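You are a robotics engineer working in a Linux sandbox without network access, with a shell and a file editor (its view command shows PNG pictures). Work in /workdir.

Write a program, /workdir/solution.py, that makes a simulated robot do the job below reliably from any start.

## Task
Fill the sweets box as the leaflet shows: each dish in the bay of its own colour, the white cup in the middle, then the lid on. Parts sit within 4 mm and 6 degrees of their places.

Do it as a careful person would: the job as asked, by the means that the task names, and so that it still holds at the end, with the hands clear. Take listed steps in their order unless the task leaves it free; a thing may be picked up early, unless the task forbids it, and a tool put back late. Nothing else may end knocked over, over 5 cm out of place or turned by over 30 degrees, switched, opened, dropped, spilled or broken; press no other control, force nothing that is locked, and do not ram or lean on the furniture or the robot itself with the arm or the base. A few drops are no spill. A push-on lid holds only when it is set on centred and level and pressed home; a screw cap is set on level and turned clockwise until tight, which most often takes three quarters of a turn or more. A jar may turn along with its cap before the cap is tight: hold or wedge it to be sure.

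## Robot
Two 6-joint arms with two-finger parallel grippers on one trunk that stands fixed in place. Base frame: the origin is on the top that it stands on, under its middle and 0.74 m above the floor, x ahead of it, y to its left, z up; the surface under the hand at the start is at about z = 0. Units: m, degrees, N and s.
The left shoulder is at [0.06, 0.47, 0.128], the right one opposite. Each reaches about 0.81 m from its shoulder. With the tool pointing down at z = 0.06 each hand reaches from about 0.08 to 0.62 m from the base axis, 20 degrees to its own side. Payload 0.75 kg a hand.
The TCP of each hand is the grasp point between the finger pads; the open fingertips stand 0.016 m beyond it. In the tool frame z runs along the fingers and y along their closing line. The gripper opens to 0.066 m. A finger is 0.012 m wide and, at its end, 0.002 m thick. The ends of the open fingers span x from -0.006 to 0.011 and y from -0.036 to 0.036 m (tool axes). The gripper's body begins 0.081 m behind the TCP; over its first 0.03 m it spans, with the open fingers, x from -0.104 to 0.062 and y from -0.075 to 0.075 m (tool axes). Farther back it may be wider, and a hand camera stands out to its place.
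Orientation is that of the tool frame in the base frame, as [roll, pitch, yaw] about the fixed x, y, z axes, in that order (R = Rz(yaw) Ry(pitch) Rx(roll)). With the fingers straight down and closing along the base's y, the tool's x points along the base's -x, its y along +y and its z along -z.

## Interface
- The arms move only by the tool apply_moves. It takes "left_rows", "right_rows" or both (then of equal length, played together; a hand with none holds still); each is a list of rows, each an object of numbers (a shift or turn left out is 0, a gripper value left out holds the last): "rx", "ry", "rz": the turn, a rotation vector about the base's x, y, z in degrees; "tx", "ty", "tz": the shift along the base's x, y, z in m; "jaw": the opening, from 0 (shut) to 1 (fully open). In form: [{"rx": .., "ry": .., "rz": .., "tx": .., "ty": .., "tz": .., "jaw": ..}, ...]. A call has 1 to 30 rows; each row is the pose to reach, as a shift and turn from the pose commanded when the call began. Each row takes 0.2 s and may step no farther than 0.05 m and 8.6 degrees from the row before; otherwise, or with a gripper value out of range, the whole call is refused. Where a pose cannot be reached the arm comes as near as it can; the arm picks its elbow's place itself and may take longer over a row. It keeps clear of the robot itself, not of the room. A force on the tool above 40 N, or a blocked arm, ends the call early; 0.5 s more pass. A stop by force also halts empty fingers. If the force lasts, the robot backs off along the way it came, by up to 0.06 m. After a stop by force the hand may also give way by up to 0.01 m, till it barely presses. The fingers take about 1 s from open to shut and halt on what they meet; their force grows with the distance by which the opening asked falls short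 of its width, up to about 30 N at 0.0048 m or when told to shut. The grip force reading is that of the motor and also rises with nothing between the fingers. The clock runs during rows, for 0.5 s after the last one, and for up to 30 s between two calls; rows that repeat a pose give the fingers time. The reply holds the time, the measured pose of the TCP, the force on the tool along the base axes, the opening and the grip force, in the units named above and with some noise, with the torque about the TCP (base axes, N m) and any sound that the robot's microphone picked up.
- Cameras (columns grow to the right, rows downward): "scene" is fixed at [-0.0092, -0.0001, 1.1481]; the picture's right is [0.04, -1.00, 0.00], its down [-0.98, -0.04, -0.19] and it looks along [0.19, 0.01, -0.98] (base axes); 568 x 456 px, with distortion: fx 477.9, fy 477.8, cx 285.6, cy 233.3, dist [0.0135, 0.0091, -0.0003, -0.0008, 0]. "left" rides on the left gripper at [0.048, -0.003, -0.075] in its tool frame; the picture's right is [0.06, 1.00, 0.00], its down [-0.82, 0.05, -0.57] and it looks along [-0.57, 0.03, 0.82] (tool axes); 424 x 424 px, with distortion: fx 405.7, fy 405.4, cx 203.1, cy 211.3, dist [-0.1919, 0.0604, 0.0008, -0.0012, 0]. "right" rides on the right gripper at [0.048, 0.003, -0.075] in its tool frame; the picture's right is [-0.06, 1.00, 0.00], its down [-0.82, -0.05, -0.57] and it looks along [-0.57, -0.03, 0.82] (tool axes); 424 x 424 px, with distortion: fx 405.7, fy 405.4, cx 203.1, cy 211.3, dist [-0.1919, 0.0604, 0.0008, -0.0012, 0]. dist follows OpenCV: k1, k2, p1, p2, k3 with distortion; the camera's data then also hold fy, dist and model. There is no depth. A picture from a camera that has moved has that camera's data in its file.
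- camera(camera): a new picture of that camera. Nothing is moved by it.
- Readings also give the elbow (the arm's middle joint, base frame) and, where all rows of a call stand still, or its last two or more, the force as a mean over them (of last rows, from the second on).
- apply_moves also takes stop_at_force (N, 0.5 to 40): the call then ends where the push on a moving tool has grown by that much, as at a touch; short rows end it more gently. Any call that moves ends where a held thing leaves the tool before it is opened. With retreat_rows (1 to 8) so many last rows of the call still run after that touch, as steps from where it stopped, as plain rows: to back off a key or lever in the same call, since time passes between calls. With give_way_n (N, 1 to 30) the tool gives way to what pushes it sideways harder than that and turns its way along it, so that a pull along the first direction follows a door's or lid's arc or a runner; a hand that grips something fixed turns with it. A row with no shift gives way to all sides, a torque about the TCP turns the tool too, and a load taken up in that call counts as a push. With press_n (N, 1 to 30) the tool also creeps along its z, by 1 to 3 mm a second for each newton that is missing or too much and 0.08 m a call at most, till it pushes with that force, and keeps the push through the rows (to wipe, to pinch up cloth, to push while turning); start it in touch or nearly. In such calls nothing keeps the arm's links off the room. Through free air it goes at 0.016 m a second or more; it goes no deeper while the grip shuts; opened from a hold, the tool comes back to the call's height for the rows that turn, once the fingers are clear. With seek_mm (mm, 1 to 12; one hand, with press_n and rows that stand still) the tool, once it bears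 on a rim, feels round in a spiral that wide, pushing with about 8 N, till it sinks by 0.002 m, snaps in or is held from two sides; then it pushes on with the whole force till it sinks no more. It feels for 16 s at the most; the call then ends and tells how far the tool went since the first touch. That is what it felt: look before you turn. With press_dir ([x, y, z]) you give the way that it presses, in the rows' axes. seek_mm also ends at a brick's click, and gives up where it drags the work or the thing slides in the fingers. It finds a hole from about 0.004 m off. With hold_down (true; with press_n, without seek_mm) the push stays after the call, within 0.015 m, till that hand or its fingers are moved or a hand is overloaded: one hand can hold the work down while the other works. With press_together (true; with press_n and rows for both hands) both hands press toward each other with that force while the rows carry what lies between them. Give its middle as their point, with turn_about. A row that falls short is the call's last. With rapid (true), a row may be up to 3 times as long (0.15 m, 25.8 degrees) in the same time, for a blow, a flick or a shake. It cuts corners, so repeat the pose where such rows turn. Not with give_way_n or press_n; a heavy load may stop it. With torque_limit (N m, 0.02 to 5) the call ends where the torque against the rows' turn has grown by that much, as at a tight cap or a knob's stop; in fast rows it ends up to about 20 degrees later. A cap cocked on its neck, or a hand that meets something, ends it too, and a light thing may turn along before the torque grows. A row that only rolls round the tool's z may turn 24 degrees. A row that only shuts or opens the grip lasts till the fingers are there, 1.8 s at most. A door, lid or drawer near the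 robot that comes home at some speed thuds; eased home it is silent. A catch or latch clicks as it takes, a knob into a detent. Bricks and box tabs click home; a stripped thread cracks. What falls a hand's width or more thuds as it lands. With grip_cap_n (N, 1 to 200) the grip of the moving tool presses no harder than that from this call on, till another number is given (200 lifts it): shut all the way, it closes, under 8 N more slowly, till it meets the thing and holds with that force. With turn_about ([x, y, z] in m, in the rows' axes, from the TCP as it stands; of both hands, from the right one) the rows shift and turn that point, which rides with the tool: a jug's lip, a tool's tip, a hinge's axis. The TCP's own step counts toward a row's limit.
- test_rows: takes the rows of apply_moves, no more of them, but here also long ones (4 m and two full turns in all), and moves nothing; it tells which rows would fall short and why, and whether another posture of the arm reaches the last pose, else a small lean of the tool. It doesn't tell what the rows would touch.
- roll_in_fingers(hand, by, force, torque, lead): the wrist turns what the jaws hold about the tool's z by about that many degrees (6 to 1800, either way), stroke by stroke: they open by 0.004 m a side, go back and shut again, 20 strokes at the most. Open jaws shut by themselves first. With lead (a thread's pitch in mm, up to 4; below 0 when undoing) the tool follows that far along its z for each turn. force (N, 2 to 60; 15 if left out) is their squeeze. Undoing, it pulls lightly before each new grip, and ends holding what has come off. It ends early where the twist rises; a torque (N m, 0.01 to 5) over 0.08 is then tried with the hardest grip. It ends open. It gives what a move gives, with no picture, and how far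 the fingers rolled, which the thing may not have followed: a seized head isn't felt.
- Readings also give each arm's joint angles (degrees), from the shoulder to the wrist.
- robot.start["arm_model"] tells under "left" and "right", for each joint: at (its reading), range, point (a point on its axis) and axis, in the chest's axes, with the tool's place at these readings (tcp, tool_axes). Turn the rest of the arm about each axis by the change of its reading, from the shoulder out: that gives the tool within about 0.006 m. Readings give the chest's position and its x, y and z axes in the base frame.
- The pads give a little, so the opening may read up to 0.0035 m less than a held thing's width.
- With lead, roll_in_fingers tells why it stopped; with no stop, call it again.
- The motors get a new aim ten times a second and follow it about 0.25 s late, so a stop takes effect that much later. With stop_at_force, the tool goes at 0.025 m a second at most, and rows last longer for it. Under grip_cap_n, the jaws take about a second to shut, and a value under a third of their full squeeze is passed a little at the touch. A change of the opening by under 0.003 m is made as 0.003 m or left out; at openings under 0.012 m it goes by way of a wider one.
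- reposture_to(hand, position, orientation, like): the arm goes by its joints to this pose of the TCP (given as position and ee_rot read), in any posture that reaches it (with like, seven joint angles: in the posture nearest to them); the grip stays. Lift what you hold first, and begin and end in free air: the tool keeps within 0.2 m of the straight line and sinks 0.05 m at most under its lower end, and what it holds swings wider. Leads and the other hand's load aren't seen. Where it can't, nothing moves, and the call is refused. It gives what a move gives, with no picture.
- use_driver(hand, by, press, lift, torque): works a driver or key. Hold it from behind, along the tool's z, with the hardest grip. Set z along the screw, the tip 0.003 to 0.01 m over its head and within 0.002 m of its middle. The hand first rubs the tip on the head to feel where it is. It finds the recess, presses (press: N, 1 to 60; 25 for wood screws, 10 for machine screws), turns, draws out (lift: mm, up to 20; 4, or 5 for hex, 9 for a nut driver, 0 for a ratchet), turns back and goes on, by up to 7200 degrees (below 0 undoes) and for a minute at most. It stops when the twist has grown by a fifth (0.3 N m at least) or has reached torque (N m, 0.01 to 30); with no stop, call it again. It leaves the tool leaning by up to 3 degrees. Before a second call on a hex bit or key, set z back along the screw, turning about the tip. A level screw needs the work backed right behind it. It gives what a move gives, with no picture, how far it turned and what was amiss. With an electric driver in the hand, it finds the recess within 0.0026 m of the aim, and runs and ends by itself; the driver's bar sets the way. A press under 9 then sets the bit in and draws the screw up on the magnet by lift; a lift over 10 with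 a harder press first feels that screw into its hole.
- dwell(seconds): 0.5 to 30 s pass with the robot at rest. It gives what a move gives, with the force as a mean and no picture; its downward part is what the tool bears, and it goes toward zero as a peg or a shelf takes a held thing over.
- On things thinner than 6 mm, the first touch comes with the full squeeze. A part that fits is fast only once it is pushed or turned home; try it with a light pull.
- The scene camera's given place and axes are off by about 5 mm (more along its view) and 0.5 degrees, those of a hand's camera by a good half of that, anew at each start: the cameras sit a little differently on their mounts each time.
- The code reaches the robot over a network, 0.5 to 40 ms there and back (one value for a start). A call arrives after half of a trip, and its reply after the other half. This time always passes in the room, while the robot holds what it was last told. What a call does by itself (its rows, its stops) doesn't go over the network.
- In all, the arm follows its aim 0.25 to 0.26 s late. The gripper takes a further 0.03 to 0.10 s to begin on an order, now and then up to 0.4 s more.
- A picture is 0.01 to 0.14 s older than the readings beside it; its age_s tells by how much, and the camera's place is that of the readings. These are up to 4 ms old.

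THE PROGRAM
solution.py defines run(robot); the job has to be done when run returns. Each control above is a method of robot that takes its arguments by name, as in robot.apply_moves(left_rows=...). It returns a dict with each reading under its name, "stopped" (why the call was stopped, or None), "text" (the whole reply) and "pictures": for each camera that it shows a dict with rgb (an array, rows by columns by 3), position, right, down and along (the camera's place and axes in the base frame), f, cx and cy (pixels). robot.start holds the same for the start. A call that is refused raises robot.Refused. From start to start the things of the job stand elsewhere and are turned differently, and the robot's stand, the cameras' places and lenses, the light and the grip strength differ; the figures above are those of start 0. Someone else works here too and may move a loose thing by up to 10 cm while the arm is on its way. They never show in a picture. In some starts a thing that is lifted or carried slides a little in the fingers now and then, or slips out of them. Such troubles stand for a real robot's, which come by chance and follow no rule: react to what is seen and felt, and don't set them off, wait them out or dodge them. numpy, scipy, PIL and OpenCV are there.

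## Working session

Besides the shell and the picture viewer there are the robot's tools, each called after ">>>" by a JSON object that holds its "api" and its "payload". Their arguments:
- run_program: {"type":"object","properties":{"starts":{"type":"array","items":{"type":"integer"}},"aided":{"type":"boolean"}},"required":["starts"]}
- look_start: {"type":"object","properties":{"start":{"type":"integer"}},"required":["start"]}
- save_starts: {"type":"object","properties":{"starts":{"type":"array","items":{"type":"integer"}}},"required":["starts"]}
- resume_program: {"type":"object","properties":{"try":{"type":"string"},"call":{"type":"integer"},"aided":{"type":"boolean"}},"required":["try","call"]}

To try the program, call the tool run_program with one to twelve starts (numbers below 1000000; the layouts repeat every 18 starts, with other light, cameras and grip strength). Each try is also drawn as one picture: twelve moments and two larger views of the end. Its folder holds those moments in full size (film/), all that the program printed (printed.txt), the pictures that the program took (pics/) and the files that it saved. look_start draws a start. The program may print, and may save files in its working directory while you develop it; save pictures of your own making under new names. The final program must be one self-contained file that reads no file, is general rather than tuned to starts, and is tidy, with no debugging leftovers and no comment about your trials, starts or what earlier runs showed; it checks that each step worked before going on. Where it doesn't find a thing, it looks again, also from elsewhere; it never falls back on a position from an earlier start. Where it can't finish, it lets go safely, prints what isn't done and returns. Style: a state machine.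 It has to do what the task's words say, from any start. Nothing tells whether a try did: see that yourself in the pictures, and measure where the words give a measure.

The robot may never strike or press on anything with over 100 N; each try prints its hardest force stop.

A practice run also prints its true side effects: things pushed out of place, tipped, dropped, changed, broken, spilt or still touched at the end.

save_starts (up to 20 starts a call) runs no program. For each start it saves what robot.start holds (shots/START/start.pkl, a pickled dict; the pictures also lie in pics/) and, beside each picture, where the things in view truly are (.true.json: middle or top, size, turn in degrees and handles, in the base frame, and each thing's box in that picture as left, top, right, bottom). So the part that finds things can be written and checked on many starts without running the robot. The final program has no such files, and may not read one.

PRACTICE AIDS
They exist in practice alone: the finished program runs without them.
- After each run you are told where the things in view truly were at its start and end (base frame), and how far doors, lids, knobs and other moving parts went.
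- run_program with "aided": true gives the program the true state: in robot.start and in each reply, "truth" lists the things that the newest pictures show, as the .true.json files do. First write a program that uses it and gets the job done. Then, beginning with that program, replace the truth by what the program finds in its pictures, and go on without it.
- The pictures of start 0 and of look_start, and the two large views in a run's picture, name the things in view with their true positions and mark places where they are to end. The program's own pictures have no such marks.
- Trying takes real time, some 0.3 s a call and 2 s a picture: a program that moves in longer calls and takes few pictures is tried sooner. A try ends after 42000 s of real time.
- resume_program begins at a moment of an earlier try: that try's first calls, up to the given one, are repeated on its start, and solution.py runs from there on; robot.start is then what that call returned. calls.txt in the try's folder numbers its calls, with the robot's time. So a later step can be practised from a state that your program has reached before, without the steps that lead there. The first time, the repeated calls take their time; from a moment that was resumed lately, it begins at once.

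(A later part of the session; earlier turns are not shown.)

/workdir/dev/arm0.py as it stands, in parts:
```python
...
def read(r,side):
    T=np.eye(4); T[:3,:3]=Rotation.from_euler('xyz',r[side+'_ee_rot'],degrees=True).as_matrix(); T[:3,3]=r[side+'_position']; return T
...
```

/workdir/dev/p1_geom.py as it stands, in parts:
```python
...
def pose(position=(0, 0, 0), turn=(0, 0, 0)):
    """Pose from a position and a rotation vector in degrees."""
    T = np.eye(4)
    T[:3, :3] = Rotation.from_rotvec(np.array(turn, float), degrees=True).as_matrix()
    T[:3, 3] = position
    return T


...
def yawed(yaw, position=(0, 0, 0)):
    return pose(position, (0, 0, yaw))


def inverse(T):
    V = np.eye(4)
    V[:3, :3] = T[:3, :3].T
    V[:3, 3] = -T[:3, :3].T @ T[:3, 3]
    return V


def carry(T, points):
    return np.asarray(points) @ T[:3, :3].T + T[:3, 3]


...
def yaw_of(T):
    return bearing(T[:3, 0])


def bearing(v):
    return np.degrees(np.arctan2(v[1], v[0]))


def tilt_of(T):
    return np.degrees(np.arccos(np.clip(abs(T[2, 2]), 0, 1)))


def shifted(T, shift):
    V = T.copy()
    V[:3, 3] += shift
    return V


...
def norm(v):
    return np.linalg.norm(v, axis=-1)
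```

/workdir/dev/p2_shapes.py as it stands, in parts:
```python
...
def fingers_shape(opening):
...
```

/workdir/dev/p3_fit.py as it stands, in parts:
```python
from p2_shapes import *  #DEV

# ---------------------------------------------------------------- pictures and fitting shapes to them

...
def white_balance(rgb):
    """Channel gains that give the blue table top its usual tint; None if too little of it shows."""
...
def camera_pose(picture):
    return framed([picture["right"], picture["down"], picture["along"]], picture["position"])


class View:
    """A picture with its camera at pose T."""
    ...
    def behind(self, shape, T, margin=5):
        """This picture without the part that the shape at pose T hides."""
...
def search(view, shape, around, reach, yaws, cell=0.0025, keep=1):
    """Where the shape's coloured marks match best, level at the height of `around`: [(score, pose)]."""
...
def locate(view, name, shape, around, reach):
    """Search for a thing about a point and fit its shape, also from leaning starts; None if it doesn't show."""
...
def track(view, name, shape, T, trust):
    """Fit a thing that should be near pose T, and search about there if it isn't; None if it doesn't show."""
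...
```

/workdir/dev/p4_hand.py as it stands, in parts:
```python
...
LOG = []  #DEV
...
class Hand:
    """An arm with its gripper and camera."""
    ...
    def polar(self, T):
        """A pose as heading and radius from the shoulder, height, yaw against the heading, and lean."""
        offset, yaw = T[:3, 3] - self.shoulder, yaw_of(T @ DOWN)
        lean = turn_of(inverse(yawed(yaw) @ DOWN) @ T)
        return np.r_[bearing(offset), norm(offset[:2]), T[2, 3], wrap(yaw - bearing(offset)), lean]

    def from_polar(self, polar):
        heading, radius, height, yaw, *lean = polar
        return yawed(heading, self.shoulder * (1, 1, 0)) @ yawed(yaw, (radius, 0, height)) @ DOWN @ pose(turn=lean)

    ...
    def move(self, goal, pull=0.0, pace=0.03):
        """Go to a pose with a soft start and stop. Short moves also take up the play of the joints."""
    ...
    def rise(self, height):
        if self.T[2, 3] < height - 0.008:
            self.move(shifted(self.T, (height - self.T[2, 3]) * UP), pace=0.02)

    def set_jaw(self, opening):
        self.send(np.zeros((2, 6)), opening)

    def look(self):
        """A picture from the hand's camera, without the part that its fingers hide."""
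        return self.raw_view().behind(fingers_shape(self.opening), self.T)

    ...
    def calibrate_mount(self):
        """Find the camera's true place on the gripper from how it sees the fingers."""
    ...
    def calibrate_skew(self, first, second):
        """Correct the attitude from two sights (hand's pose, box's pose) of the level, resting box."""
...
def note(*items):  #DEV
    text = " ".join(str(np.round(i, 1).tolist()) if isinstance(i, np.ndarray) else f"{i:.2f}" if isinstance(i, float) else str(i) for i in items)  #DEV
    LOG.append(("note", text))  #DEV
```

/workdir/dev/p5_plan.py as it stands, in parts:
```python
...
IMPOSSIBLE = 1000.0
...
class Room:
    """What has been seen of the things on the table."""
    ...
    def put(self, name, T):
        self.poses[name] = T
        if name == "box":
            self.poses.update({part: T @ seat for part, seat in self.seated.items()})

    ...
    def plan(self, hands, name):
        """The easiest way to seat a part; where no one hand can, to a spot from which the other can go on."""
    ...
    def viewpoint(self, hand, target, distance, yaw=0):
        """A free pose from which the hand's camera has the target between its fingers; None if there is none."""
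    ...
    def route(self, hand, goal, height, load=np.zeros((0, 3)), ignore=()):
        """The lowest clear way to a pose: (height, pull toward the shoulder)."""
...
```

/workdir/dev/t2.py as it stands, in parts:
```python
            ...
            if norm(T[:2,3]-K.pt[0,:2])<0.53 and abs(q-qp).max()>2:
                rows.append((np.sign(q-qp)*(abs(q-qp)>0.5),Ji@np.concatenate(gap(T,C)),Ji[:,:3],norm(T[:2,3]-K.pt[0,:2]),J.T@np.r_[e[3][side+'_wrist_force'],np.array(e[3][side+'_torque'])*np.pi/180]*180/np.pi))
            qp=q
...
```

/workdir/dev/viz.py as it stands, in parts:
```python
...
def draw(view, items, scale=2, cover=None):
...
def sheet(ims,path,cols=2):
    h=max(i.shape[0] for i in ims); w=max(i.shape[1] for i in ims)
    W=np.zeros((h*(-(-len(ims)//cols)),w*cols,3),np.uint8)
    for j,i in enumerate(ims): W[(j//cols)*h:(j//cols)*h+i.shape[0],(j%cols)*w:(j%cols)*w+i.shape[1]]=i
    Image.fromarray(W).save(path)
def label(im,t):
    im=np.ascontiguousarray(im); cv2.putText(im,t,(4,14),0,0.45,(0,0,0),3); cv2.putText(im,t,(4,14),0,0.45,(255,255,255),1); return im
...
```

```bash
cd /workdir/dev; cat > p6_job.py <<'E'
from p5_plan import *  #DEV
import pickle, traceback  #DEV

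# ---------------------------------------------------------------- the job, as a state machine

MOST_TRIES = 7
LOOK_DISTANCE = 0.28
TRAVEL_HEIGHT = 0.125
CARRY_CLEARANCE = 0.07    # of a carried part's bottom over the table
SWEEP = [np.array([x, y]) for x in (0.14, 0.32, 0.5) for y in np.linspace(-0.42, 0.42, 6)]


def title(name):
    return {"white": "the white cup", "lid": "the lid", "box": "the box"}.get(name, f"the {name} dish")


class Job:
    """Each state is a method that does one step, checks it and returns the next state."""

    def __init__(self, robot):
        self.robot, self.room = robot, Room()
        self.hands = [Hand(robot, side) for side in ("left", "right")]
        self.hand = self.hands[0]
        self.hints, self.tries = {}, dict.fromkeys(PARTS, 0)
        self.name, self.plan = None, None
        self.hold = None    # the carried part's pose in the tool frame

    def run(self):
        state = self.prepare
        while state:
            note("STATE", state.__name__, self.name, self.hand.side, self.hand.reading["time_s"])  #DEV
            try:
                state = state()
            except (Stopped, self.robot.Refused) as trouble:
                print(f"Interrupted in step '{state.__name__}': {trouble}")
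                state = self.recover

    # ------------------------------------------------------------ getting about

    def travel(self, goal):
        hand, height, load, ignore = self.hand, TRAVEL_HEIGHT, np.zeros((0, 3)), ()
        if self.carrying():
            load, ignore = carry(self.hold, SHAPES[self.name].corners), (self.name,)
            height = CARRY_CLEARANCE + goal[2, 3] - carry(goal, load)[:, 2].min()
        height, pull = self.room.route(hand, goal, height, load, ignore)
        hand.rise(height)
        hand.move(shifted(goal, max(height - goal[2, 3], 0) * UP), pull)
        if goal[2, 3] < height - 0.005:
            hand.move(goal, pace=0.02)

    def carrying(self):
        return self.hold is not None and self.hand is self.plan.hand

    def park(self):
        hand = self.hand
        home = hand.from_polar([12 * np.sign(hand.shoulder[1]), 0.21, 0.24, 0, 0, 0, 0])
        if norm(gap(hand.T, home)[0]) > 0.03:
            self.travel(home)

    def use(self, hand):
        if hand is not self.hand:
            self.park()
            self.hand = hand

    # ------------------------------------------------------------ looking

    def shape(self, name):
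        return self.room.box() if name == "box" else SHAPES[name]

    def level(self, name):
        """The height at which a thing's origin usually is."""
        return 0.0 if name == "box" else HEIGHTS[name] + 0.006

    def overview(self):
        self.park()
        picture = self.robot.camera(camera="scene")["pictures"]["scene"]
        gains = white_balance(picture["rgb"])
        LOG.append(("pic", "scene", picture, camera_pose(picture), gains, None, None))  #DEV
        return View(picture, camera_pose(picture), np.ones(3) if gains is None else gains)

    def candidates(self, view, name):
        shape = self.shape(name)
        found = search(view, shape, (0.33, 0, self.level(name)), (0.3, 0.52),
                       np.arange(0, shape.period, 4 + shape.period / 45), 0.003, keep=3)
        return [T[:3, 3] for _, T in found]

    def look_at(self, target, hand=None, yaw=0):
        """Bring a hand's camera over a point and take a picture; None if no hand gets there."""
        def remoteness(other):
            return norm((target - other.shoulder)[:2]) - 0.12 * (other is self.hand)

        for hand in [hand] if hand else sorted(self.hands, key=remoteness):
            T = self.room.viewpoint(hand, target, LOOK_DISTANCE, yaw)
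            if T is not None:
                self.use(hand)
                self.travel(T)
                view = hand.look()
                return view.behind(SHAPES[self.name], hand.T @ self.hold) if self.carrying() else view
        return None

    def spot(self, view, name, target):
        """Look for a thing in a picture taken from afar, and note where it is."""
        for lift in (0, 0.03) if name in self.room.poses and name != "box" else (0,):
            result = locate(view, name, self.shape(name), np.r_[target[:2], self.level(name) + lift], 0.16)
            if result and -0.025 < result.T[2, 3] - self.level(name) < 0.075:
                note("spot", name, result.share, result.count, result.T[:3, 3] * 1000, yaw_of(result.T), tilt_of(result.T))  #DEV
                LOG.append(("fit", view.index, name, result.T, dict(self.room.seated)))  #DEV
                self.room.put(name, result.T)
                return True
        return False

    def leads(self, name):
        """Where to look for a thing, and from which side: where it was, where the scene camera suggests, all over."""
        last = self.room.poses[name][:3, 3] if name in self.room.poses else self.hints[name]
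        yield last, 0
        yield last, 60
        for place in self.candidates(self.overview(), name):
            yield place, -40
        for place in sorted(SWEEP, key=lambda place: norm(place - last[:2])):
            yield np.r_[place, 0.03], 0

    def sight(self, name):
        for target, yaw in self.leads(name):
            view = self.look_at(target, yaw=yaw)
            if view is None:
                continue
            unseen = [other for other in PARTS if other not in self.room.poses and other != name]
            if unseen:
                self.room.overviews.append(view)
            for other in unseen:
                self.spot(view, other, target)
            if self.spot(view, name, target):
                return True
        return False

    def follow(self, view, name, T, trust):
        """Refine a thing's pose in a picture taken from near; None if it isn't about there."""
        result = track(view, name, self.shape(name), T, trust)
        if result:  #DEV
            note("track", name, result.share, result.count, "moved", gap(T, result.T)[0] * 1000, gap(T, result.T)[1], "spread", result.spread * [1e3, 1e3, 1e3, 1, 1, 1])  #DEV
            LOG.append(("fit", view.index, name, result.T, dict(self.room.seated)))  #DEV
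        else:  #DEV
            note("track", name, "LOST")  #DEV
            LOG.append(("fit", view.index, name, T, dict(self.room.seated)))  #DEV
        return result and result.T

    def watch_load(self, with_box):
        """Take a picture and renew the carried part's pose in the hand, and the box's. Returns what was lost."""
        hand = self.hand
        if hand.opening < 0.7 * self.grip_width():
            return self.name
        view = hand.look()
        held = self.follow(view, self.name, hand.T @ self.hold, (0.003, 3.0))
        if held is None or norm(gap(held, hand.T @ self.hold)[0]) > 0.025:
            return self.name
        self.hold = inverse(hand.T) @ held
        if with_box:
            box = self.follow(view.behind(SHAPES[self.name], held, 3), "box", self.room.poses["box"], (0.005, (0.7, 0.7, 3.0)))
            if box is None:
                return "box"
            self.room.put("box", box)
        return None

    def grip_width(self):
        return 2 * KNOB_RADIUS if self.name == "lid" else DISH_WIDTH

    def destination(self):
        return self.plan.spot if self.plan.seat is None else self.room.poses["box"] @ self.plan.seat

    # ------------------------------------------------------------ states

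    def prepare(self):
        """Calibrate each hand's camera on its fingers, and take both hands out of the way."""
        for hand in self.hands:
            self.hand = hand
            hand.rise(0.2)
            calibrated = hand.calibrate_mount()
            self.park()
            if not calibrated:
                hand.calibrate_mount()
        return self.survey

    def survey(self):
        """Find the leaflet's stand and a first guess for everything else with the scene camera."""
        view = self.overview()
        self.room.overviews.append(view)
        score, T = search(view, SHAPES["leaflet"], (0.52, 0, 0), (0.12, 0.2), range(-9, 10, 3), 0.004)[0]
        note("leaflet", score, T[:3, 3] * 1000, yaw_of(T))  #DEV
        self.room.put("leaflet", T)
        self.hints = {name: self.candidates(view, name)[0] for name in ("box",) + PARTS}
        return self.align

    def align(self):
        """Find the box, and true up each hand's attitude on it."""
        if not self.sight("box"):
            return self.finish
        for hand in sorted(self.hands, key=lambda hand: hand is not self.hand):
            for yaw in (0, 40, -40):
                sights = []
                for side in (-0.045, 0.045):
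                    box = self.room.poses["box"][:3, 3]
                    target = box + carry(yawed(bearing(box - hand.shoulder)), (-0.02, side, 0.01))
                    view = self.look_at(target, hand, yaw)
                    if view and self.spot(view, "box", target):
                        sights.append((hand.T, self.room.poses["box"]))
                if len(sights) == 2 and hand.calibrate_skew(*sights):
                    self.spot(hand.look(), "box", target)
                    break
        return self.take_stock

    def take_stock(self):
        """Find every part, so that the hands can keep clear of them."""
        for name in sorted(PARTS, key=lambda name: norm(self.hints[name] - self.hand.shoulder)):
            if name not in self.room.poses and not self.sight(name):
                return self.finish
        return self.choose

    def choose(self):
        """Take the parts in the leaflet's order."""
        self.name = next((name for name in PARTS if name not in self.room.seated), None)
        if self.name is None or self.tries[self.name] >= MOST_TRIES:
            return self.finish
        self.tries[self.name] += 1
        self.plan = self.room.plan(self.hands, self.name)
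        if self.plan.cost >= IMPOSSIBLE:
            return self.find
        note("plan", self.name, self.plan.hand.side, self.plan.cost, self.plan.hand.polar(self.plan.grasp)[4:], "seat" if self.plan.spot is None else self.plan.spot[:3, 3] * 1000)  #DEV
        return self.approach

    def find(self):
        return self.choose if self.sight(self.name) else self.finish

    def approach(self):
        """Come down round the part with open fingers, correcting by sight at each stage."""
        name, grasp, planned = self.name, self.plan.grasp, self.room.poses[self.name]
        self.use(self.plan.hand)
        hand = self.hand
        if hand.opening < FULL_OPENING - 0.003:
            hand.set_jaw(FULL_OPENING)
        self.travel(planned @ pose(0.07 * UP) @ grasp @ pose((0.015, 0, 0)))
        stages = [(0.022, 0.0025), (0, 0.002)]
        for _ in range(10):
            T = self.follow(hand.look(), name, self.room.poses[name], (0.006, 3.0))
            if T is None:
                return self.find
            self.room.put(name, T)
            if norm(gap(planned, T)[0]) > 0.025 or norm(gap(planned, T)[1]) > 15:
                hand.rise(TRAVEL_HEIGHT)
                return self.choose
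            shift, turn = gap(hand.T, T @ pose(stages[0][0] * UP) @ grasp)
            note("off", stages[0][0], shift * 1000, turn)  #DEV
            if norm(shift[:2]) < stages[0][1] and abs(shift[2]) < 0.0015 + stages[0][0] / 5 and norm(turn) < 2.5:
                stages.pop(0)
                if not stages:
                    return self.grip
            hand.move(T @ pose(stages[0][0] * UP) @ grasp, pace=0.015)
        return self.choose

    def grip(self):
        """Shut the fingers, lift the part a little and see that it came along."""
        hand = self.hand
        hand.set_jaw(0)
        note("grip", hand.opening * 1000, hand.reading[hand.side + "_grasp_force"])  #DEV
        self.hold = inverse(hand.T) @ self.room.poses[self.name]
        if abs(hand.opening - self.grip_width()) > 0.006:
            return self.recover
        hand.move(shifted(hand.T, 0.035 * UP), pace=0.012)
        return self.recover if self.watch_load(False) else self.deliver

    def deliver(self):
        """Carry the part to over its place."""
        self.use(self.plan.hand)
        self.travel(self.destination() @ pose(0.055 * UP) @ inverse(self.hold))
        lost = self.watch_load(self.plan.seat is not None)
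        return {None: self.lower, "box": self.find_box}.get(lost, self.recover)

    def find_box(self):
        self.tries[self.name] += 1
        return self.deliver if self.tries[self.name] < MOST_TRIES and self.sight("box") else self.recover

    def lower(self):
        """Bring the part down by stages, lining it up by sight before each."""
        hand = self.hand
        stages = [(0.021, 0.001), (0.011, 0.0015), (0.002, 0.002)]
        if self.name == "lid":
            stages.insert(0, (0.047, 0.002))
        if self.plan.seat is None:
            stages = [(0.012, 0.005)]
        for height, tolerance in stages:
            for _ in range(5):
                hand.move(self.destination() @ pose(height * UP) @ inverse(self.hold), pace=0.01)
                lost = self.watch_load(self.plan.seat is not None)
                if lost:
                    return self.find_box if lost == "box" else self.recover
                shift, turn = gap(hand.T @ self.hold, self.destination() @ pose(height * UP))
                note("off", height, shift * 1000, turn)  #DEV
                if norm(shift[:2]) < tolerance and abs(shift[2]) < 0.003 and norm(turn) < 1200 * tolerance:
                    break
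        return self.set_down

    def set_down(self):
        """Go down in small steps till the part stands, let go and back off."""
        hand = self.hand
        for _ in range(4 if self.plan.seat is not None else 9):
            before = hand.T
            hand.move(shifted(before, -0.0025 * UP))
            note("down", gap(before, hand.T)[0] * 1000, np.array(hand.reading[hand.side + "_wrist_force"]))  #DEV
            if hand.T[2, 3] > before[2, 3] - 0.001:
                break
        self.room.put(self.name, hand.T @ self.hold)
        hand.set_jaw(self.grip_width() + 0.011)
        self.hold = None
        hand.move(shifted(hand.T, 0.03 * UP), pace=0.012)
        return self.choose if self.plan.seat is None else self.inspect

    def inspect(self):
        """See that the part sits in its place."""
        hand, name = self.hand, self.name
        hand.set_jaw(FULL_OPENING)
        hand.move(hand.T @ pose((0.035, 0, -0.06 if name == "lid" else -0.04)))
        view = hand.look()
        T = self.follow(view, name, self.room.poses[name], (0.004, 3.0))
        box = None if T is None else self.follow(view.behind(SHAPES[name], T, 2), "box", self.room.poses["box"], (0.005, 2.0))
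        if box is None:
            return self.find
        self.room.put("box", box)
        self.room.put(name, T)
        shift, turn = gap(self.plan.seat, inverse(box) @ T)
        note("SEAT", name, shift * 1000, turn)  #DEV
        if norm(shift) < 0.003 and norm(turn) < 4:
            self.room.seated[name] = inverse(box) @ T
        return self.choose

    def recover(self):
        """After a slip or a stop: open the hand, rise, and look for the part anew."""
        self.hand.set_jaw(FULL_OPENING)
        self.hold = None
        self.hand.rise(TRAVEL_HEIGHT)
        return self.find

    def finish(self):
        self.park()
        undone = [title(name) for name in PARTS if name not in self.room.seated]
        print("Not in place: " + ", ".join(undone) if undone else "The box is filled and its lid is on.")


def run(robot):
    job = Job(robot)  #DEV
    LOG.clear()  #DEV
    try:  #DEV
        return job.run()  #DEV
    except Exception:  #DEV
        return traceback.print_exc()  #DEV
    finally:  #DEV
        print("tries", list(job.tries.values()), "t", max(h.reading["time_s"] for h in job.hands))  #DEV
        pickle.dump(LOG, open("log.pkl", "wb"))  #DEV
        open("notes.txt", "w").write("\n".join(f"{i} {e[1]}" for i, e in enumerate(LOG) if e[0] == "note"))  #DEV
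    Job(robot).run()
E
cat > build.py <<'E'
import sys,re
final='final' in sys.argv
out=[]
for p in ('p1_geom','p2_shapes','p3_fit','p4_hand','p5_plan','p6_job'):
    lines=open(f'/workdir/dev/{p}.py').read().split('\n')
    lines=[l for l in lines if not re.match(r'from p\d_\w+ import',l) and not (final and l.rstrip().endswith('#DEV'))]
    out.append('\n'.join(lines).strip('\n'))
s='\n\n\n'.join(out)+'\n'
s=re.sub(r'\n{4,}','\n\n\n',s)
open('/workdir/solution.py','w').write(s); compile(s,'solution.py','exec'); print(len(s.split('\n')),'lines')
E
cat > show.py <<'E'
import sys,pickle
from viz import *
from p6_job import *
def pics(d):
    L=pickle.load(open(d+'/log.pkl','rb')); P={}
    for i,e in enumerate(L):
        if e[0]=='pic':
            v=View(e[2],e[3],e[4] if e[4] is not None else np.ones(3)); v.side=e[1]; v.hand=e[5]; v.opening=e[6]; v.fits=[]; v.index=i
            P[i]=v
        if e[0]=='fit': P[e[1]].fits.append(e[2:])
    return L,P
def shape_of(name,seated):
    r=Room(); r.seated=seated; return r.box() if name=='box' else SHAPES[name]
def masked(v): return v if v.hand is None else v.behind(fingers_shape(v.opening),v.hand)
def render(v,scale=1.2,plain=False):
    w=masked(v); im=draw(v,[],scale)
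    for name,T,seated in ([] if plain else v.fits):
        s=shape_of(name,seated); a=draw(w,[(s,T)],scale); b=draw(w,[],scale); m=(a!=b).any(-1); im[m]=a[m]
        if name!='box': w=w.behind(s,T,3)
    return label(im,f"{v.index} {v.side} "+','.join(f[0] for f in v.fits))
if __name__=='__main__':
    L,P=pics('/workdir/runs/'+sys.argv[1]); a=sys.argv[2]
    ids=[i for i in P if int(a.split('-')[0])<=i<=int(a.split('-')[1])] if '-' in a else [max(k for k in P if k<=int(x)) for x in a.split(',')]
    sc=float(sys.argv[3]) if len(sys.argv)>3 else 1.0
    sheet([render(P[i],sc,'plain' in sys.argv) for i in ids],'/tmp/a.png',min(len(ids),max(1,int(1750/(424*sc)))))
E
python build.py
```

```text
1257 lines
```

>>> {"api": "run_program", "payload": {"starts": [0]}}

```text
start 0: the program ran to its end; ended at 550 s after 330 calls; force stops 0; side effects: none; picture: runs/006_start0/film.png
truly, at the start (base frame, m): lacquer sweets box middle [0.323, -0.035, 0.01], turned -88.0 degrees; candied coconut dish middle [0.125, 0.288, 0.015], turned -54.0 degrees; candied ginger dish middle [0.121, 0.142, 0.015], turned -93.0 degrees; candied kumquat dish middle [0.405, 0.188, 0.025], turned 90.0 degrees; candied lotus seed dish middle [0.284, 0.409, 0.02], turned -20.0 degrees; candied tamarind dish middle [0.427, 0.322, 0.025], turned 68.0 degrees; candied winter melon dish middle [0.266, 0.219, 0.025], turned -158.0 degrees; melon seed cup middle [0.408, -0.207, 0.032], turned 98.0 degrees; sweets box lid middle [0.31, -0.415, 0.05], turned -176.0 degrees; sweet dish board middle [0.325, 0.25, 0.005], turned -90.0 degrees; sweets box leaflet middle [0.615, 0.011, 0.133], turned -91.0 degrees; sweets lid board middle [0.302, -0.325, 0.005], turned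 -82.0 degrees
truly, at the end (base frame, m): lacquer sweets box middle [0.325, -0.036, 0.01], turned -89.0 degrees; candied coconut dish middle [0.381, -0.035, 0.021], turned -89.0 degrees; candied ginger dish middle [0.352, 0.011, 0.021], turned -29.0 degrees; candied kumquat dish middle [0.296, 0.012, 0.021], turned 31.0 degrees; candied lotus seed dish middle [0.269, -0.036, 0.021], turned 91.0 degrees; candied tamarind dish middle [0.298, -0.085, 0.021], turned 151.0 degrees; candied winter melon dish middle [0.266, 0.219, 0.025], turned -158.0 degrees; melon seed cup middle [0.408, -0.207, 0.032], turned 98.0 degrees; sweets box lid middle [0.31, -0.415, 0.05], turned -176.0 degrees; sweets lid board middle [0.302, -0.325, 0.005], turned -82.0 degrees; sweet dish board middle [0.325, 0.25, 0.005], turned -90.0 degrees
Not in place: the yellow dish, the pink dish, the white cup, the lid
tries [1, 1, 1, 2, 7, 0, 0, 0] t 549.9
```

```bash
cd /workdir; sed -n 1,95p runs/006_start0/notes.txt | cut -c1-150; grep -n SEAT runs/006_start0/notes.txt
```

```text
0 STATE prepare None left 0.00
2 mount left 1.00 170 [0.5, 2.3, -2.6]
6 mount right 0.99 163 [1.1, 1.8, -0.0]
9 STATE survey None right 10.80
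11 leaflet 0.99 [520.0, 8.0, 0.0] 0.00
12 STATE align None right 10.80
16 spot box 0.92 513 [315.1, -27.5, 1.7] 1.49 2.64
21 spot box 0.96 501 [315.4, -27.0, 3.4] 1.53 2.03
26 spot box 0.91 472 [313.3, -28.0, 0.5] 1.55 2.64
28 skew right [-1.1, -2.0, 1.4] 74.71 76.07
30 spot box 0.92 469 [318.4, -29.5, 2.4] 2.94 0.39
37 spot box 0.96 451 [323.0, -32.7, -3.7] -5.68 2.99
42 spot box 0.93 450 [317.0, -22.8, -7.1] -5.61 3.34
44 skew left [-3.0, 0.9, 8.3] 79.80 77.47
46 spot box 0.93 448 [328.6, -30.3, -2.0] 2.65 0.49
48 STATE take_stock None left 37.30
52 spot red 0.99 133 [136.8, 296.4, 28.4] 37.03 1.00
54 spot pink 0.97 94 [281.1, 229.9, 34.9] -66.54 0.55
59 spot yellow 1.00 68 [432.1, 333.1, 36.7] 159.20 0.58
64 spot purple 0.97 140 [286.6, 420.6, 32.0] 70.76 12.77
69 spot blue 0.99 139 [130.7, 147.8, 27.7] -2.13 1.03
74 spot green 0.95 141 [408.6, 193.8, 37.6] -178.91 1.18
81 spot white 1.00 105 [405.9, -201.9, 54.4] 9.39 0.56
86 spot lid 0.94 265 [309.8, -410.3, 66.3] 35.65 0.44
88 STATE choose None right 71.70
89 plan red left 1.00 [0.0, -16.0, 0.0] seat
90 STATE approach red right 71.70
98 track red 1.00 186 moved [-0.9, -1.6, 0.4] [1.0, -1.4, -0.2] spread [0.1, 0.2, 0.3, 0.4, 0.6, 0.2]
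100 off 0.02 [5.7, -12.9, -42.5] [0.4, -1.8, -0.6]
104 track red 0.87 231 moved [-1.4, -1.5, -0.6] [-0.1, -0.1, -0.3] spread [0.1, 0.1, 0.1, 0.2, 0.4, 0.2]
106 off 0.02 [-2.0, -1.2, 0.4] [-0.1, -0.4, 0.0]
110 track red 0.87 304 moved [-0.1, -1.1, 0.1] [-0.4, 0.2, -0.5] spread [0.1, 0.1, 0.1, 0.1, 0.2, 0.1]
112 off 0 [0.8, -0.5, -0.2] [-0.2, 0.1, -0.7]
113 STATE grip red left 81.80
115 grip 50.20 29.80
119 track red 0.83 253 moved [-0.0, -0.2, -0.0] [-0.2, 0.1, -0.2] spread [0.1, 0.1, 0.1, 0.1, 0.3, 0.1]
121 STATE deliver red left 84.90
129 track red 0.88 267 moved [-0.1, 0.2, 0.2] [0.3, -0.4, 0.4] spread [0.1, 0.1, 0.1, 0.1, 0.2, 0.1]
131 track box 0.97 68 moved [-2.3, -2.9, -3.7] [0.2, -0.8, -0.3] spread [0.3, 0.6, 0.8, 0.6, 0.6, 0.4]
133 STATE lower red left 92.20
137 track red 0.88 268 moved [-0.0, 0.0, 0.0] [0.0, 0.0, 0.0] spread [0.1, 0.1, 0.1, 0.1, 0.2, 0.1]
139 track box 0.99 120 moved [-0.5, 0.8, 1.4] [-0.1, -0.9, -0.0] spread [0.2, 0.4, 0.5, 0.2, 0.3, 0.1]
141 off 0.02 [-2.3, -2.5, 4.3] [-0.6, -0.9, 0.1]
145 track red 0.87 264 moved [-0.0, 0.0, 0.0] [0.1, -0.1, 0.1] spread [0.1, 0.1, 0.1, 0.1, 0.2, 0.1]
147 track box 0.99 74 moved [0.2, 0.2, -0.1] [-0.2, -0.1, -0.2] spread [0.2, 0.6, 0.8, 0.4, 0.3, 0.2]
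149 off 0.02 [1.7, 0.7, -0.9] [-0.0, 0.1, -0.2]
153 track red 0.85 258 moved [0.1, -0.0, -0.1] [-0.1, 0.1, -0.1] spread [0.1, 0.1, 0.1, 0.1, 0.2, 0.1]
155 track box 0.96 74 moved [-0.0, -0.5, -0.5] [-0.1, 0.0, 0.0] spread [0.3, 0.6, 0.8, 0.4, 0.3, 0.2]
157 off 0.02 [0.8, -0.7, -1.0] [-0.2, -0.0, -0.1]
161 track red 0.83 251 moved [-0.2, 0.0, 0.2] [0.2, -0.2, 0.2] spread [0.1, 0.1, 0.1, 0.2, 0.3, 0.1]
163 track box 1.00 67 moved [0.2, -0.0, -0.2] [0.1, -0.0, 0.4] spread [0.2, 0.6, 0.8, 0.4, 0.5, 0.3]
165 off 0.02 [-3.2, 4.6, -9.6] [1.1, 1.1, 0.1]
169 track red 0.88 268 moved [0.1, -0.0, -0.1] [-0.2, 0.2, -0.2] spread [0.1, 0.1, 0.1, 0.1, 0.2, 0.1]
171 track box 0.99 86 moved [-0.4, 0.3, 0.3] [0.1, -0.1, -0.3] spread [0.2, 0.4, 0.6, 0.3, 0.3, 0.2]
173 off 0.02 [1.2, -2.0, 0.9] [-0.0, -0.6, -0.2]
177 track red 0.87 263 moved [0.0, -0.0, -0.0] [-0.0, 0.1, -0.0] spread [0.1, 0.1, 0.1, 0.1, 0.3, 0.1]
179 track box 0.91 106 moved [-0.2, 0.3, 0.4] [0.3, -0.2, 0.1] spread [0.2, 0.4, 0.6, 0.3, 0.3, 0.2]
181 off 0.01 [-1.4, 0.6, -1.6] [0.6, -0.1, 0.5]
185 track red 0.86 261 moved [0.0, 0.0, -0.0] [-0.0, -0.0, -0.0] spread [0.1, 0.1, 0.1, 0.1, 0.2, 0.1]
187 track box 0.97 112 moved [0.0, 0.1, 0.5] [0.2, 0.1, -0.1] spread [0.2, 0.4, 0.5, 0.2, 0.3, 0.1]
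189 off 0.01 [0.2, 0.9, 0.8] [0.2, 0.2, -0.1]
193 track red 0.84 250 moved [-0.4, 0.2, 0.5] [0.7, -0.4, 0.4] spread [0.1, 0.1, 0.1, 0.1, 0.2, 0.1]
195 track box 0.99 105 moved [-0.3, 0.2, 0.6] [-0.0, 0.4, 0.1] spread [0.2, 0.4, 0.6, 0.2, 0.4, 0.2]
197 off 0.00 [0.6, -0.5, 1.1] [-0.9, 0.6, -0.2]
198 STATE set_down red left 101.90
201 down [0.3, -0.4, -0.2] [3.3, -3.8, 4.9]
205 STATE inspect red left 105.70
210 track red 0.98 212 moved [2.4, 0.9, -0.7] [-0.9, 0.9, -0.3] spread [0.1, 0.2, 0.3, 0.2, 0.4, 0.2]
212 track box 0.98 233 moved [1.7, -0.5, -1.9] [-0.4, -0.2, 0.1] spread [0.1, 0.2, 0.2, 0.1, 0.2, 0.1]
214 SEAT red [0.6, 1.1, 1.8] [0.2, 0.4, -0.2]
215 STATE choose red left 107.90
216 plan blue left 0.00 [0.0, 0.0, 0.0] seat
217 STATE approach blue left 107.90
225 track blue 0.94 224 moved [-2.3, -0.7, 1.4] [0.8, -0.5, -0.5] spread [0.1, 0.1, 0.3, 0.4, 0.7, 0.1]
227 off 0.02 [-4.4, -17.9, -47.0] [0.6, -0.4, -0.5]
231 track blue 0.92 270 moved [0.0, -0.2, 0.0] [-0.3, 0.5, -0.2] spread [0.1, 0.1, 0.1, 0.3, 0.5, 0.1]
233 off 0.02 [2.3, -0.6, -0.2] [-0.4, 0.1, -0.4]
237 track blue 0.90 319 moved [-0.1, -0.3, 0.4] [-0.8, 1.5, -0.3] spread [0.1, 0.1, 0.1, 0.3, 0.5, 0.1]
239 off 0 [-2.2, -0.0, -1.1] [-0.7, 1.2, -0.0]
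243 track blue 0.90 327 moved [-0.4, 0.2, -0.4] [0.4, -1.1, 0.1] spread [0.1, 0.0, 0.1, 0.3, 0.5, 0.1]
245 off 0 [-0.3, -0.0, 0.2] [0.3, -0.9, 0.2]
246 STATE grip blue left 118.90
248 grip 50.30 29.90
252 track blue 0.96 299 moved [0.4, 0.2, -0.2] [0.0, -0.1, -0.1] spread [0.1, 0.0, 0.1, 0.3, 0.4, 0.1]
254 STATE deliver blue left 121.90
262 track blue 0.87 271 moved [-0.1, -0.1, 0.2] [0.6, 0.0, 0.1] spread [0.1, 0.1, 0.1, 0.2, 0.4, 0.1]
264 track box 0.96 135 moved [-0.4, 1.2, 3.1] [-0.6, 1.4, 0.1] spread [0.1, 0.2, 0.3, 0.5, 0.3, 0.1]
266 STATE lower blue left 128.10
270 track blue 0.93 288 moved [-0.1, 0.0, 0.1] [0.0, 0.1, -0.1] spread [0.1, 0.0, 0.1, 0.2, 0.4, 0.1]
272 track box 0.98 122 moved [0.2, 0.1, 1.1] [-0.0, 0.9, -0.1] spread [0.1, 0.2, 0.4, 0.3, 0.5, 0.2]
274 off 0.02 [1.3, -1.8, -0.7] [-0.3, 0.5, 0.2]
278 track blue 0.93 288 moved [-0.0, 0.0, 0.0] [-0.1, 0.0, -0.0] spread [0.1, 0.0, 0.1, 0.2, 0.4, 0.1]
280 track box 0.98 127 moved [-0.5, -0.2, 0.2] [0.0, 0.4, 0.0] spread [0.1, 0.2, 0.4, 0.3, 0.5, 0.2]
282 off 0.02 [1.0, -1.3, 2.1] [-0.2, 0.3, 0.1]
286 track blue 0.93 287 moved [0.0, -0.0, 0.0] [0.2, -0.0, 0.1] spread [0.1, 0.0, 0.1, 0.2, 0.4, 0.1]
70:214 SEAT red [0.6, 1.1, 1.8] [0.2, 0.4, -0.2]
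127:371 SEAT blue [0.3, -0.5, 1.7] [0.5, -0.6, -0.2]
164:474 SEAT green [-0.6, 0.6, 1.5] [-0.2, -0.4, 0.6]
236:685 SEAT purple [-0.5, 0.9, 1.5] [0.3, -0.2, 0.0]
```

```bash
cd /workdir; sed -n 262,330p runs/006_start0/notes.txt | cut -c1-130
```

```text
785 STATE deliver yellow right 346.60
795 track yellow 0.97 284 moved [0.0, -0.0, 0.0] [-0.0, 0.0, -0.0] spread [0.0, 0.1, 0.1, 0.1, 0.2, 0.1]
797 track box LOST
799 STATE find_box yellow left 362.90
826 spot box 0.94 680 [321.6, -30.9, 1.7] 2.01 0.47
828 STATE deliver yellow right 400.60
838 track yellow 0.96 282 moved [-0.0, 0.0, 0.0] [0.0, 0.0, -0.0] spread [0.0, 0.1, 0.1, 0.1, 0.2, 0.1]
840 track box LOST
842 STATE find_box yellow left 416.90
867 spot box 0.95 691 [321.7, -31.4, 1.6] 2.00 0.39
869 STATE deliver yellow right 453.50
879 track yellow 0.98 288 moved [0.0, -0.0, -0.0] [-0.1, -0.0, -0.0] spread [0.0, 0.1, 0.1, 0.1, 0.2, 0.1]
881 track box LOST
883 STATE find_box yellow left 469.80
910 spot box 0.94 685 [321.5, -31.1, 1.5] 2.04 0.43
912 STATE deliver yellow right 507.10
922 track yellow 0.97 286 moved [0.0, -0.0, -0.0] [0.0, -0.0, 0.0] spread [0.0, 0.1, 0.1, 0.1, 0.2, 0.1]
924 track box LOST
926 STATE find_box yellow left 523.40
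927 STATE recover yellow left 523.40
931 STATE find yellow left 526.20
944 spot yellow 0.95 156 [294.5, -79.0, 37.0] -117.92 0.83
946 STATE choose yellow right 544.20
947 STATE finish yellow right 544.20
```

```bash
cd /workdir/dev; python show.py 006_start0 98,110,131,163,195,212,264,340,371,440,660,685 1.0
```

```text
(no output)
```

View /tmp/a.png

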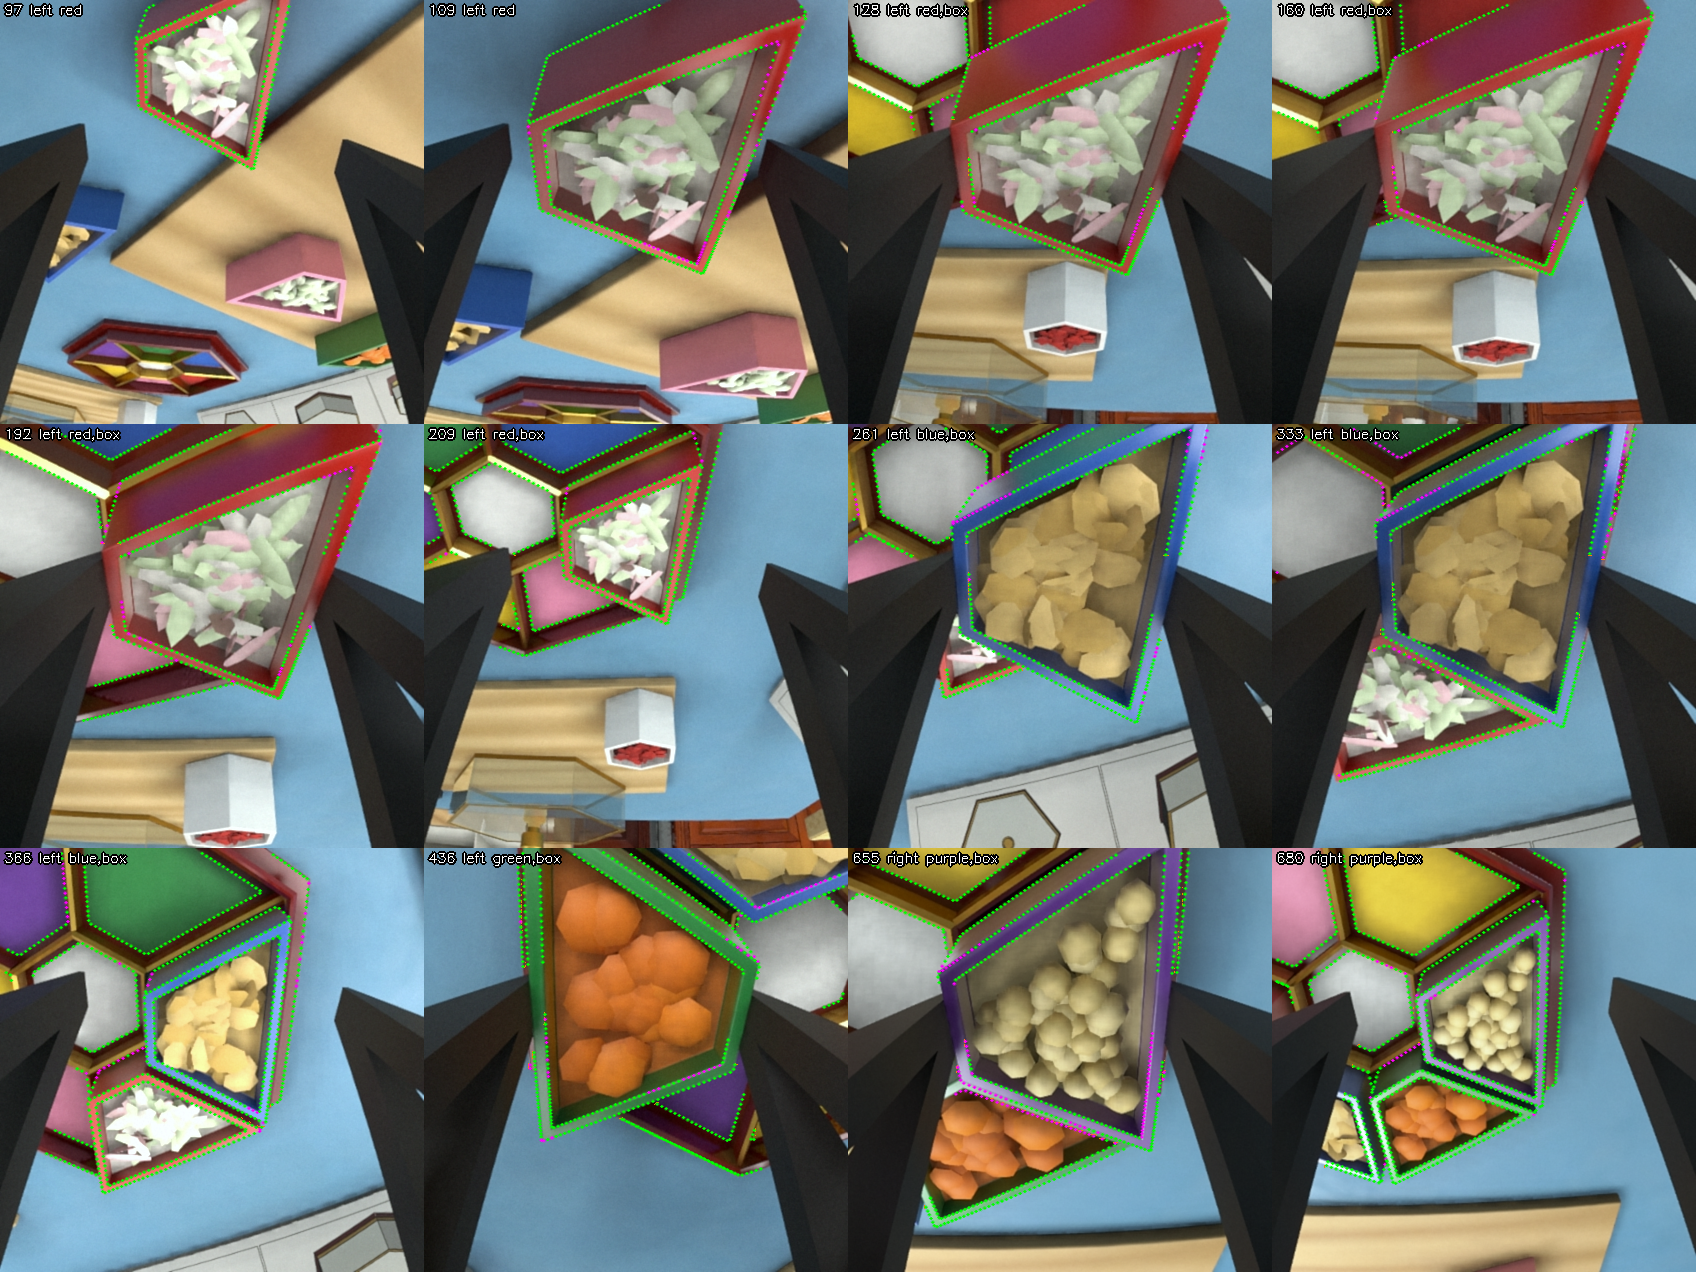

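```bash
cd /workdir; sed -n 236,262p runs/006_start0/notes.txt | cut -c1-130 | grep -v track; grep -E "plan|down" runs/006_start0/notes.txt; cd dev; python show.py 006_start0 752,795,826,944 1.0
```

```text
685 SEAT purple [-0.5, 0.9, 1.5] [0.3, -0.2, 0.0]
686 STATE choose purple right 266.70
687 plan yellow left 1.10 [0.0, -16.0, 0.0] seat
688 STATE approach yellow right 266.70
701 off 0.02 [-9.1, -26.7, -41.0] [-0.9, -2.1, -0.8]
707 STATE find yellow left 284.10
713 spot yellow 1.00 161 [355.2, 284.9, 39.3] 157.66 1.25
715 STATE choose yellow left 290.40
716 plan yellow left 1.00 [0.0, -16.0, 0.0] seat
717 STATE approach yellow left 290.40
725 off 0.02 [-10.6, -13.5, -48.7] [-0.7, -2.2, -0.9]
731 off 0.02 [0.4, 0.5, -0.3] [0.3, -0.1, -0.4]
737 off 0 [-1.3, 0.2, 0.6] [-0.4, 0.4, -0.2]
738 STATE grip yellow left 299.50
740 grip 50.20 29.50
746 STATE deliver yellow left 302.60
758 STATE find_box yellow left 309.70
783 spot box 0.95 685 [321.5, -31.4, 1.5] 1.99 0.40
785 STATE deliver yellow right 346.60
89 plan red left 1.00 [0.0, -16.0, 0.0] seat
198 STATE set_down red left 101.90
201 down [0.3, -0.4, -0.2] [3.3, -3.8, 4.9]
216 plan blue left 0.00 [0.0, 0.0, 0.0] seat
355 STATE set_down blue left 141.40
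358 down [0.1, 0.0, -0.3] [-9.1, 14.5, 20.3]
373 plan green left 0.00 [0.0, 0.0, 0.0] seat
458 STATE set_down green left 172.10
461 down [0.0, -0.4, 0.0] [3.0, -8.7, 10.6]
476 plan purple left 3.0 [0.0, 0.0, 0.0] [120.0, -80.0, 28.6]
527 STATE set_down purple left 206.00
530 down [-0.3, 2.5, -8.1] [0.6, -20.2, -1.5]
533 down [-0.3, 0.0, -0.9] [0.6, -17.0, -1.2]
538 plan purple right 0.00 [0.0, 0.0, 0.0] seat
669 STATE set_down purple right 260.90
672 down [0.1, 0.4, 0.0] [0.6, 1.4, 10.5]
687 plan yellow left 1.10 [0.0, -16.0, 0.0] seat
716 plan yellow left 1.00 [0.0, -16.0, 0.0] seat
```

View /tmp/a.png

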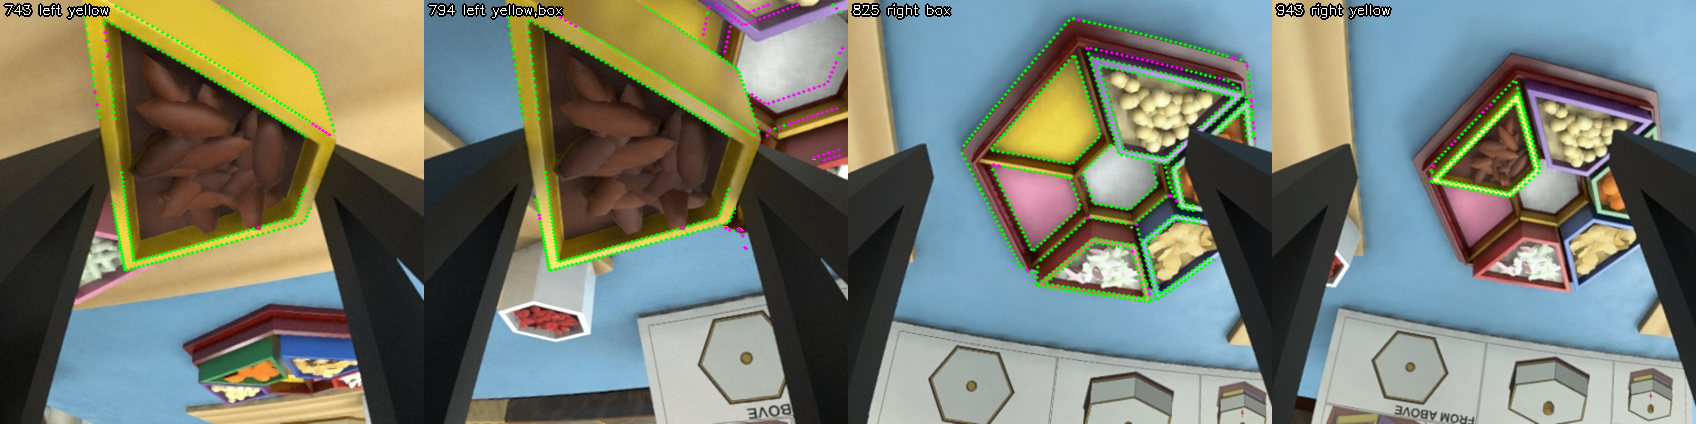

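```bash
cd /workdir/dev; cat > t14.py <<'E'
import sys,pickle
from p6_job import *
L=pickle.load(open('/workdir/runs/'+sys.argv[1]+'/log.pkl','rb')); a,b=map(int,sys.argv[2].split('-'))
np.set_printoptions(precision=2,suppress=True,linewidth=200,floatmode='fixed',sign=' ')
for i,e in enumerate(L):
    if e[0]=='goal' and a<=i<=b:
        r=L[i-1][4]; q=np.array(r[e[1]+'_joint angles'])[JOINTS]
        print(i,e[1][0],'n',L[i-1][3],'aim',e[6][[0,1,2,4]],'moved',e[5][[0,1,2,4]],'q',q[1:3].round(1),'err',(gap(e[3],e[4])[0]*1000).round(1))
E
python t14.py 006_start0 125-202; python t14.py 006_start0 258-360;  python t14.py 006_start0 515-535
```

```text
125 l n 23 aim [ 0.00  0.00  0.00  0.00] moved [ -20.80   84.90 -106.90   25.50] q [ 47.20  41.10] err [-3.20 -2.70 -3.00]
127 l n 2 aim [-0.12 -2.19  4.56 -3.72] moved [-0.30 -0.20  3.50 -3.30] q [ 47.00  44.60] err [ 1.00  0.10 -7.40]
135 l n 6 aim [ 0.97 -0.63  6.92 -7.18] moved [ 0.50 -0.40  6.70 -6.90] q [ 46.60  51.30] err [ 1.00  3.30 -2.10]
143 l n 2 aim [ 0.45 -1.01  1.17 -1.26] moved [ 0.50 -1.30  1.60 -1.70] q [ 45.30  52.90] err [-1.50 -0.40  0.80]
151 l n 2 aim [-0.57  1.26 -0.97  0.51] moved [-0.10  0.00  0.10  0.20] q [ 45.30  53.00] err [-0.90  0.30  0.60]
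159 l n 2 aim [-0.07  0.22 -0.82 -0.44] moved [-0.20  0.00 -1.40 -0.30] q [ 45.30  51.60] err [ 3.50 -4.20  9.10]
167 l n 3 aim [-0.01  0.20  1.88  0.38] moved [ 0.00  0.00  1.70  0.30] q [ 45.30  53.30] err [-1.70  2.00 -0.40]
175 l n 3 aim [ 0.45  0.72  0.43 -1.81] moved [ 0.00  0.70  0.00 -1.30] q [ 46.00  53.30] err [ 1.10 -0.40  2.20]
183 l n 2 aim [ 0.31 -1.06  0.34 -0.08] moved [ 0.40  0.00  0.40 -0.30] q [ 46.00  53.70] err [-0.10 -0.90 -0.40]
191 l n 3 aim [-0.43  1.56  0.49 -0.67] moved [-0.10  0.80  0.30 -0.30] q [ 46.80  54.00] err [-0.20  0.50 -1.40]
200 l n 2 aim [-0.00  0.14  0.23 -0.35] moved [-0.10  0.00  0.00 -0.30] q [ 46.80  54.00] err [ 0.30 -0.40  2.30]
258 l n 15 aim [ 0.00  0.00  0.00  0.00] moved [-19.30  38.80 -61.10  19.00] q [ 41.10  50.30] err [-1.60 -2.70  2.60]
260 l n 3 aim [-0.83  0.22  3.38 -2.80] moved [-0.70  0.40  2.30 -2.40] q [ 41.50  52.60] err [-0.60 -1.10  1.00]
268 l n 7 aim [-1.09  0.39  5.61 -5.88] moved [-1.10  0.70  4.80 -5.00] q [ 42.20  57.40] err [ 0.00  1.80  1.30]
276 l n 2 aim [-0.24  0.77 -1.91  0.98] moved [-0.20  0.70 -0.80  0.50] q [ 42.90  56.60] err [-1.10  1.10 -2.10]
284 l n 2 aim [-0.16  0.37 -1.09  0.76] moved [-0.20  0.60 -1.60  0.90] q [ 43.50  55.00] err [ 1.20 -1.20  1.00]
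292 l n 2 aim [ 0.40 -1.46  1.64 -0.94] moved [ 0.00  0.00  0.30 -0.30] q [ 43.50  55.30] err [ 0.60 -1.10 -1.10]
300 l n 2 aim [ 0.23 -0.77  1.29 -0.89] moved [ 0.20 -0.10  1.50 -0.90] q [ 43.40  56.80] err [-0.70  1.50 -6.70]
308 l n 2 aim [ 0.06 -0.73  1.97 -2.60] moved [ 0.10 -0.80  2.20 -2.80] q [ 42.60  59.00] err [-0.40 -0.10 -0.00]
316 l n 3 aim [-0.01  1.97 -0.71 -0.44] moved [ 0.10 -0.10  0.20 -0.80] q [ 42.50  59.20] err [ 0.50 -1.10  7.50]
324 l n 3 aim [-0.62  3.04 -3.00  2.63] moved [-0.20  1.50 -2.80  2.60] q [ 44.00  56.40] err [-0.10 -1.40  7.50]
332 l n 3 aim [-0.26  1.44 -1.22  1.10] moved [-0.30  0.90 -1.30  1.20] q [ 44.90  55.10] err [ 0.10 -1.30  6.20]
340 l n 3 aim [-0.48  1.56 -1.58  1.35] moved [-0.30  1.80 -1.90  1.60] q [ 46.70  53.20] err [-0.20 -0.70 -0.30]
348 l n 2 aim [ 1.19  2.94 -5.54  5.25] moved [ 0.60  3.60 -6.70  5.80] q [ 50.30  46.50] err [ 1.00 -0.80 -0.50]
357 l n 2 aim [-0.01  0.15  0.84 -0.60] moved [ 0.10  0.10 -0.10  0.10] q [ 50.40  46.40] err [ 0.10  0.00  2.20]
516 l n 3 aim [ 0.12 -3.87  8.33 -5.93] moved [ 0.30 -1.70  7.30 -5.40] q [ 48.40  42.30] err [-1.80  1.00 -9.50]
522 l n 7 aim [-0.47 -0.78  7.80 -8.08] moved [-0.30 -0.40  6.80 -7.60] q [ 48.00  49.10] err [ 1.30  0.60  1.20]
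529 l n 2 aim [-0.01  1.14  0.23 -0.32] moved [ 0.00  0.00  1.60 -1.40] q [ 48.00  50.70] err [-0.30  2.50 -5.60]
532 l n 2 aim [-0.01  0.15  0.20 -0.31] moved [ 0.00  0.00  0.30 -0.20] q [ 48.00  51.00] err [-0.30  0.00  1.60]
```

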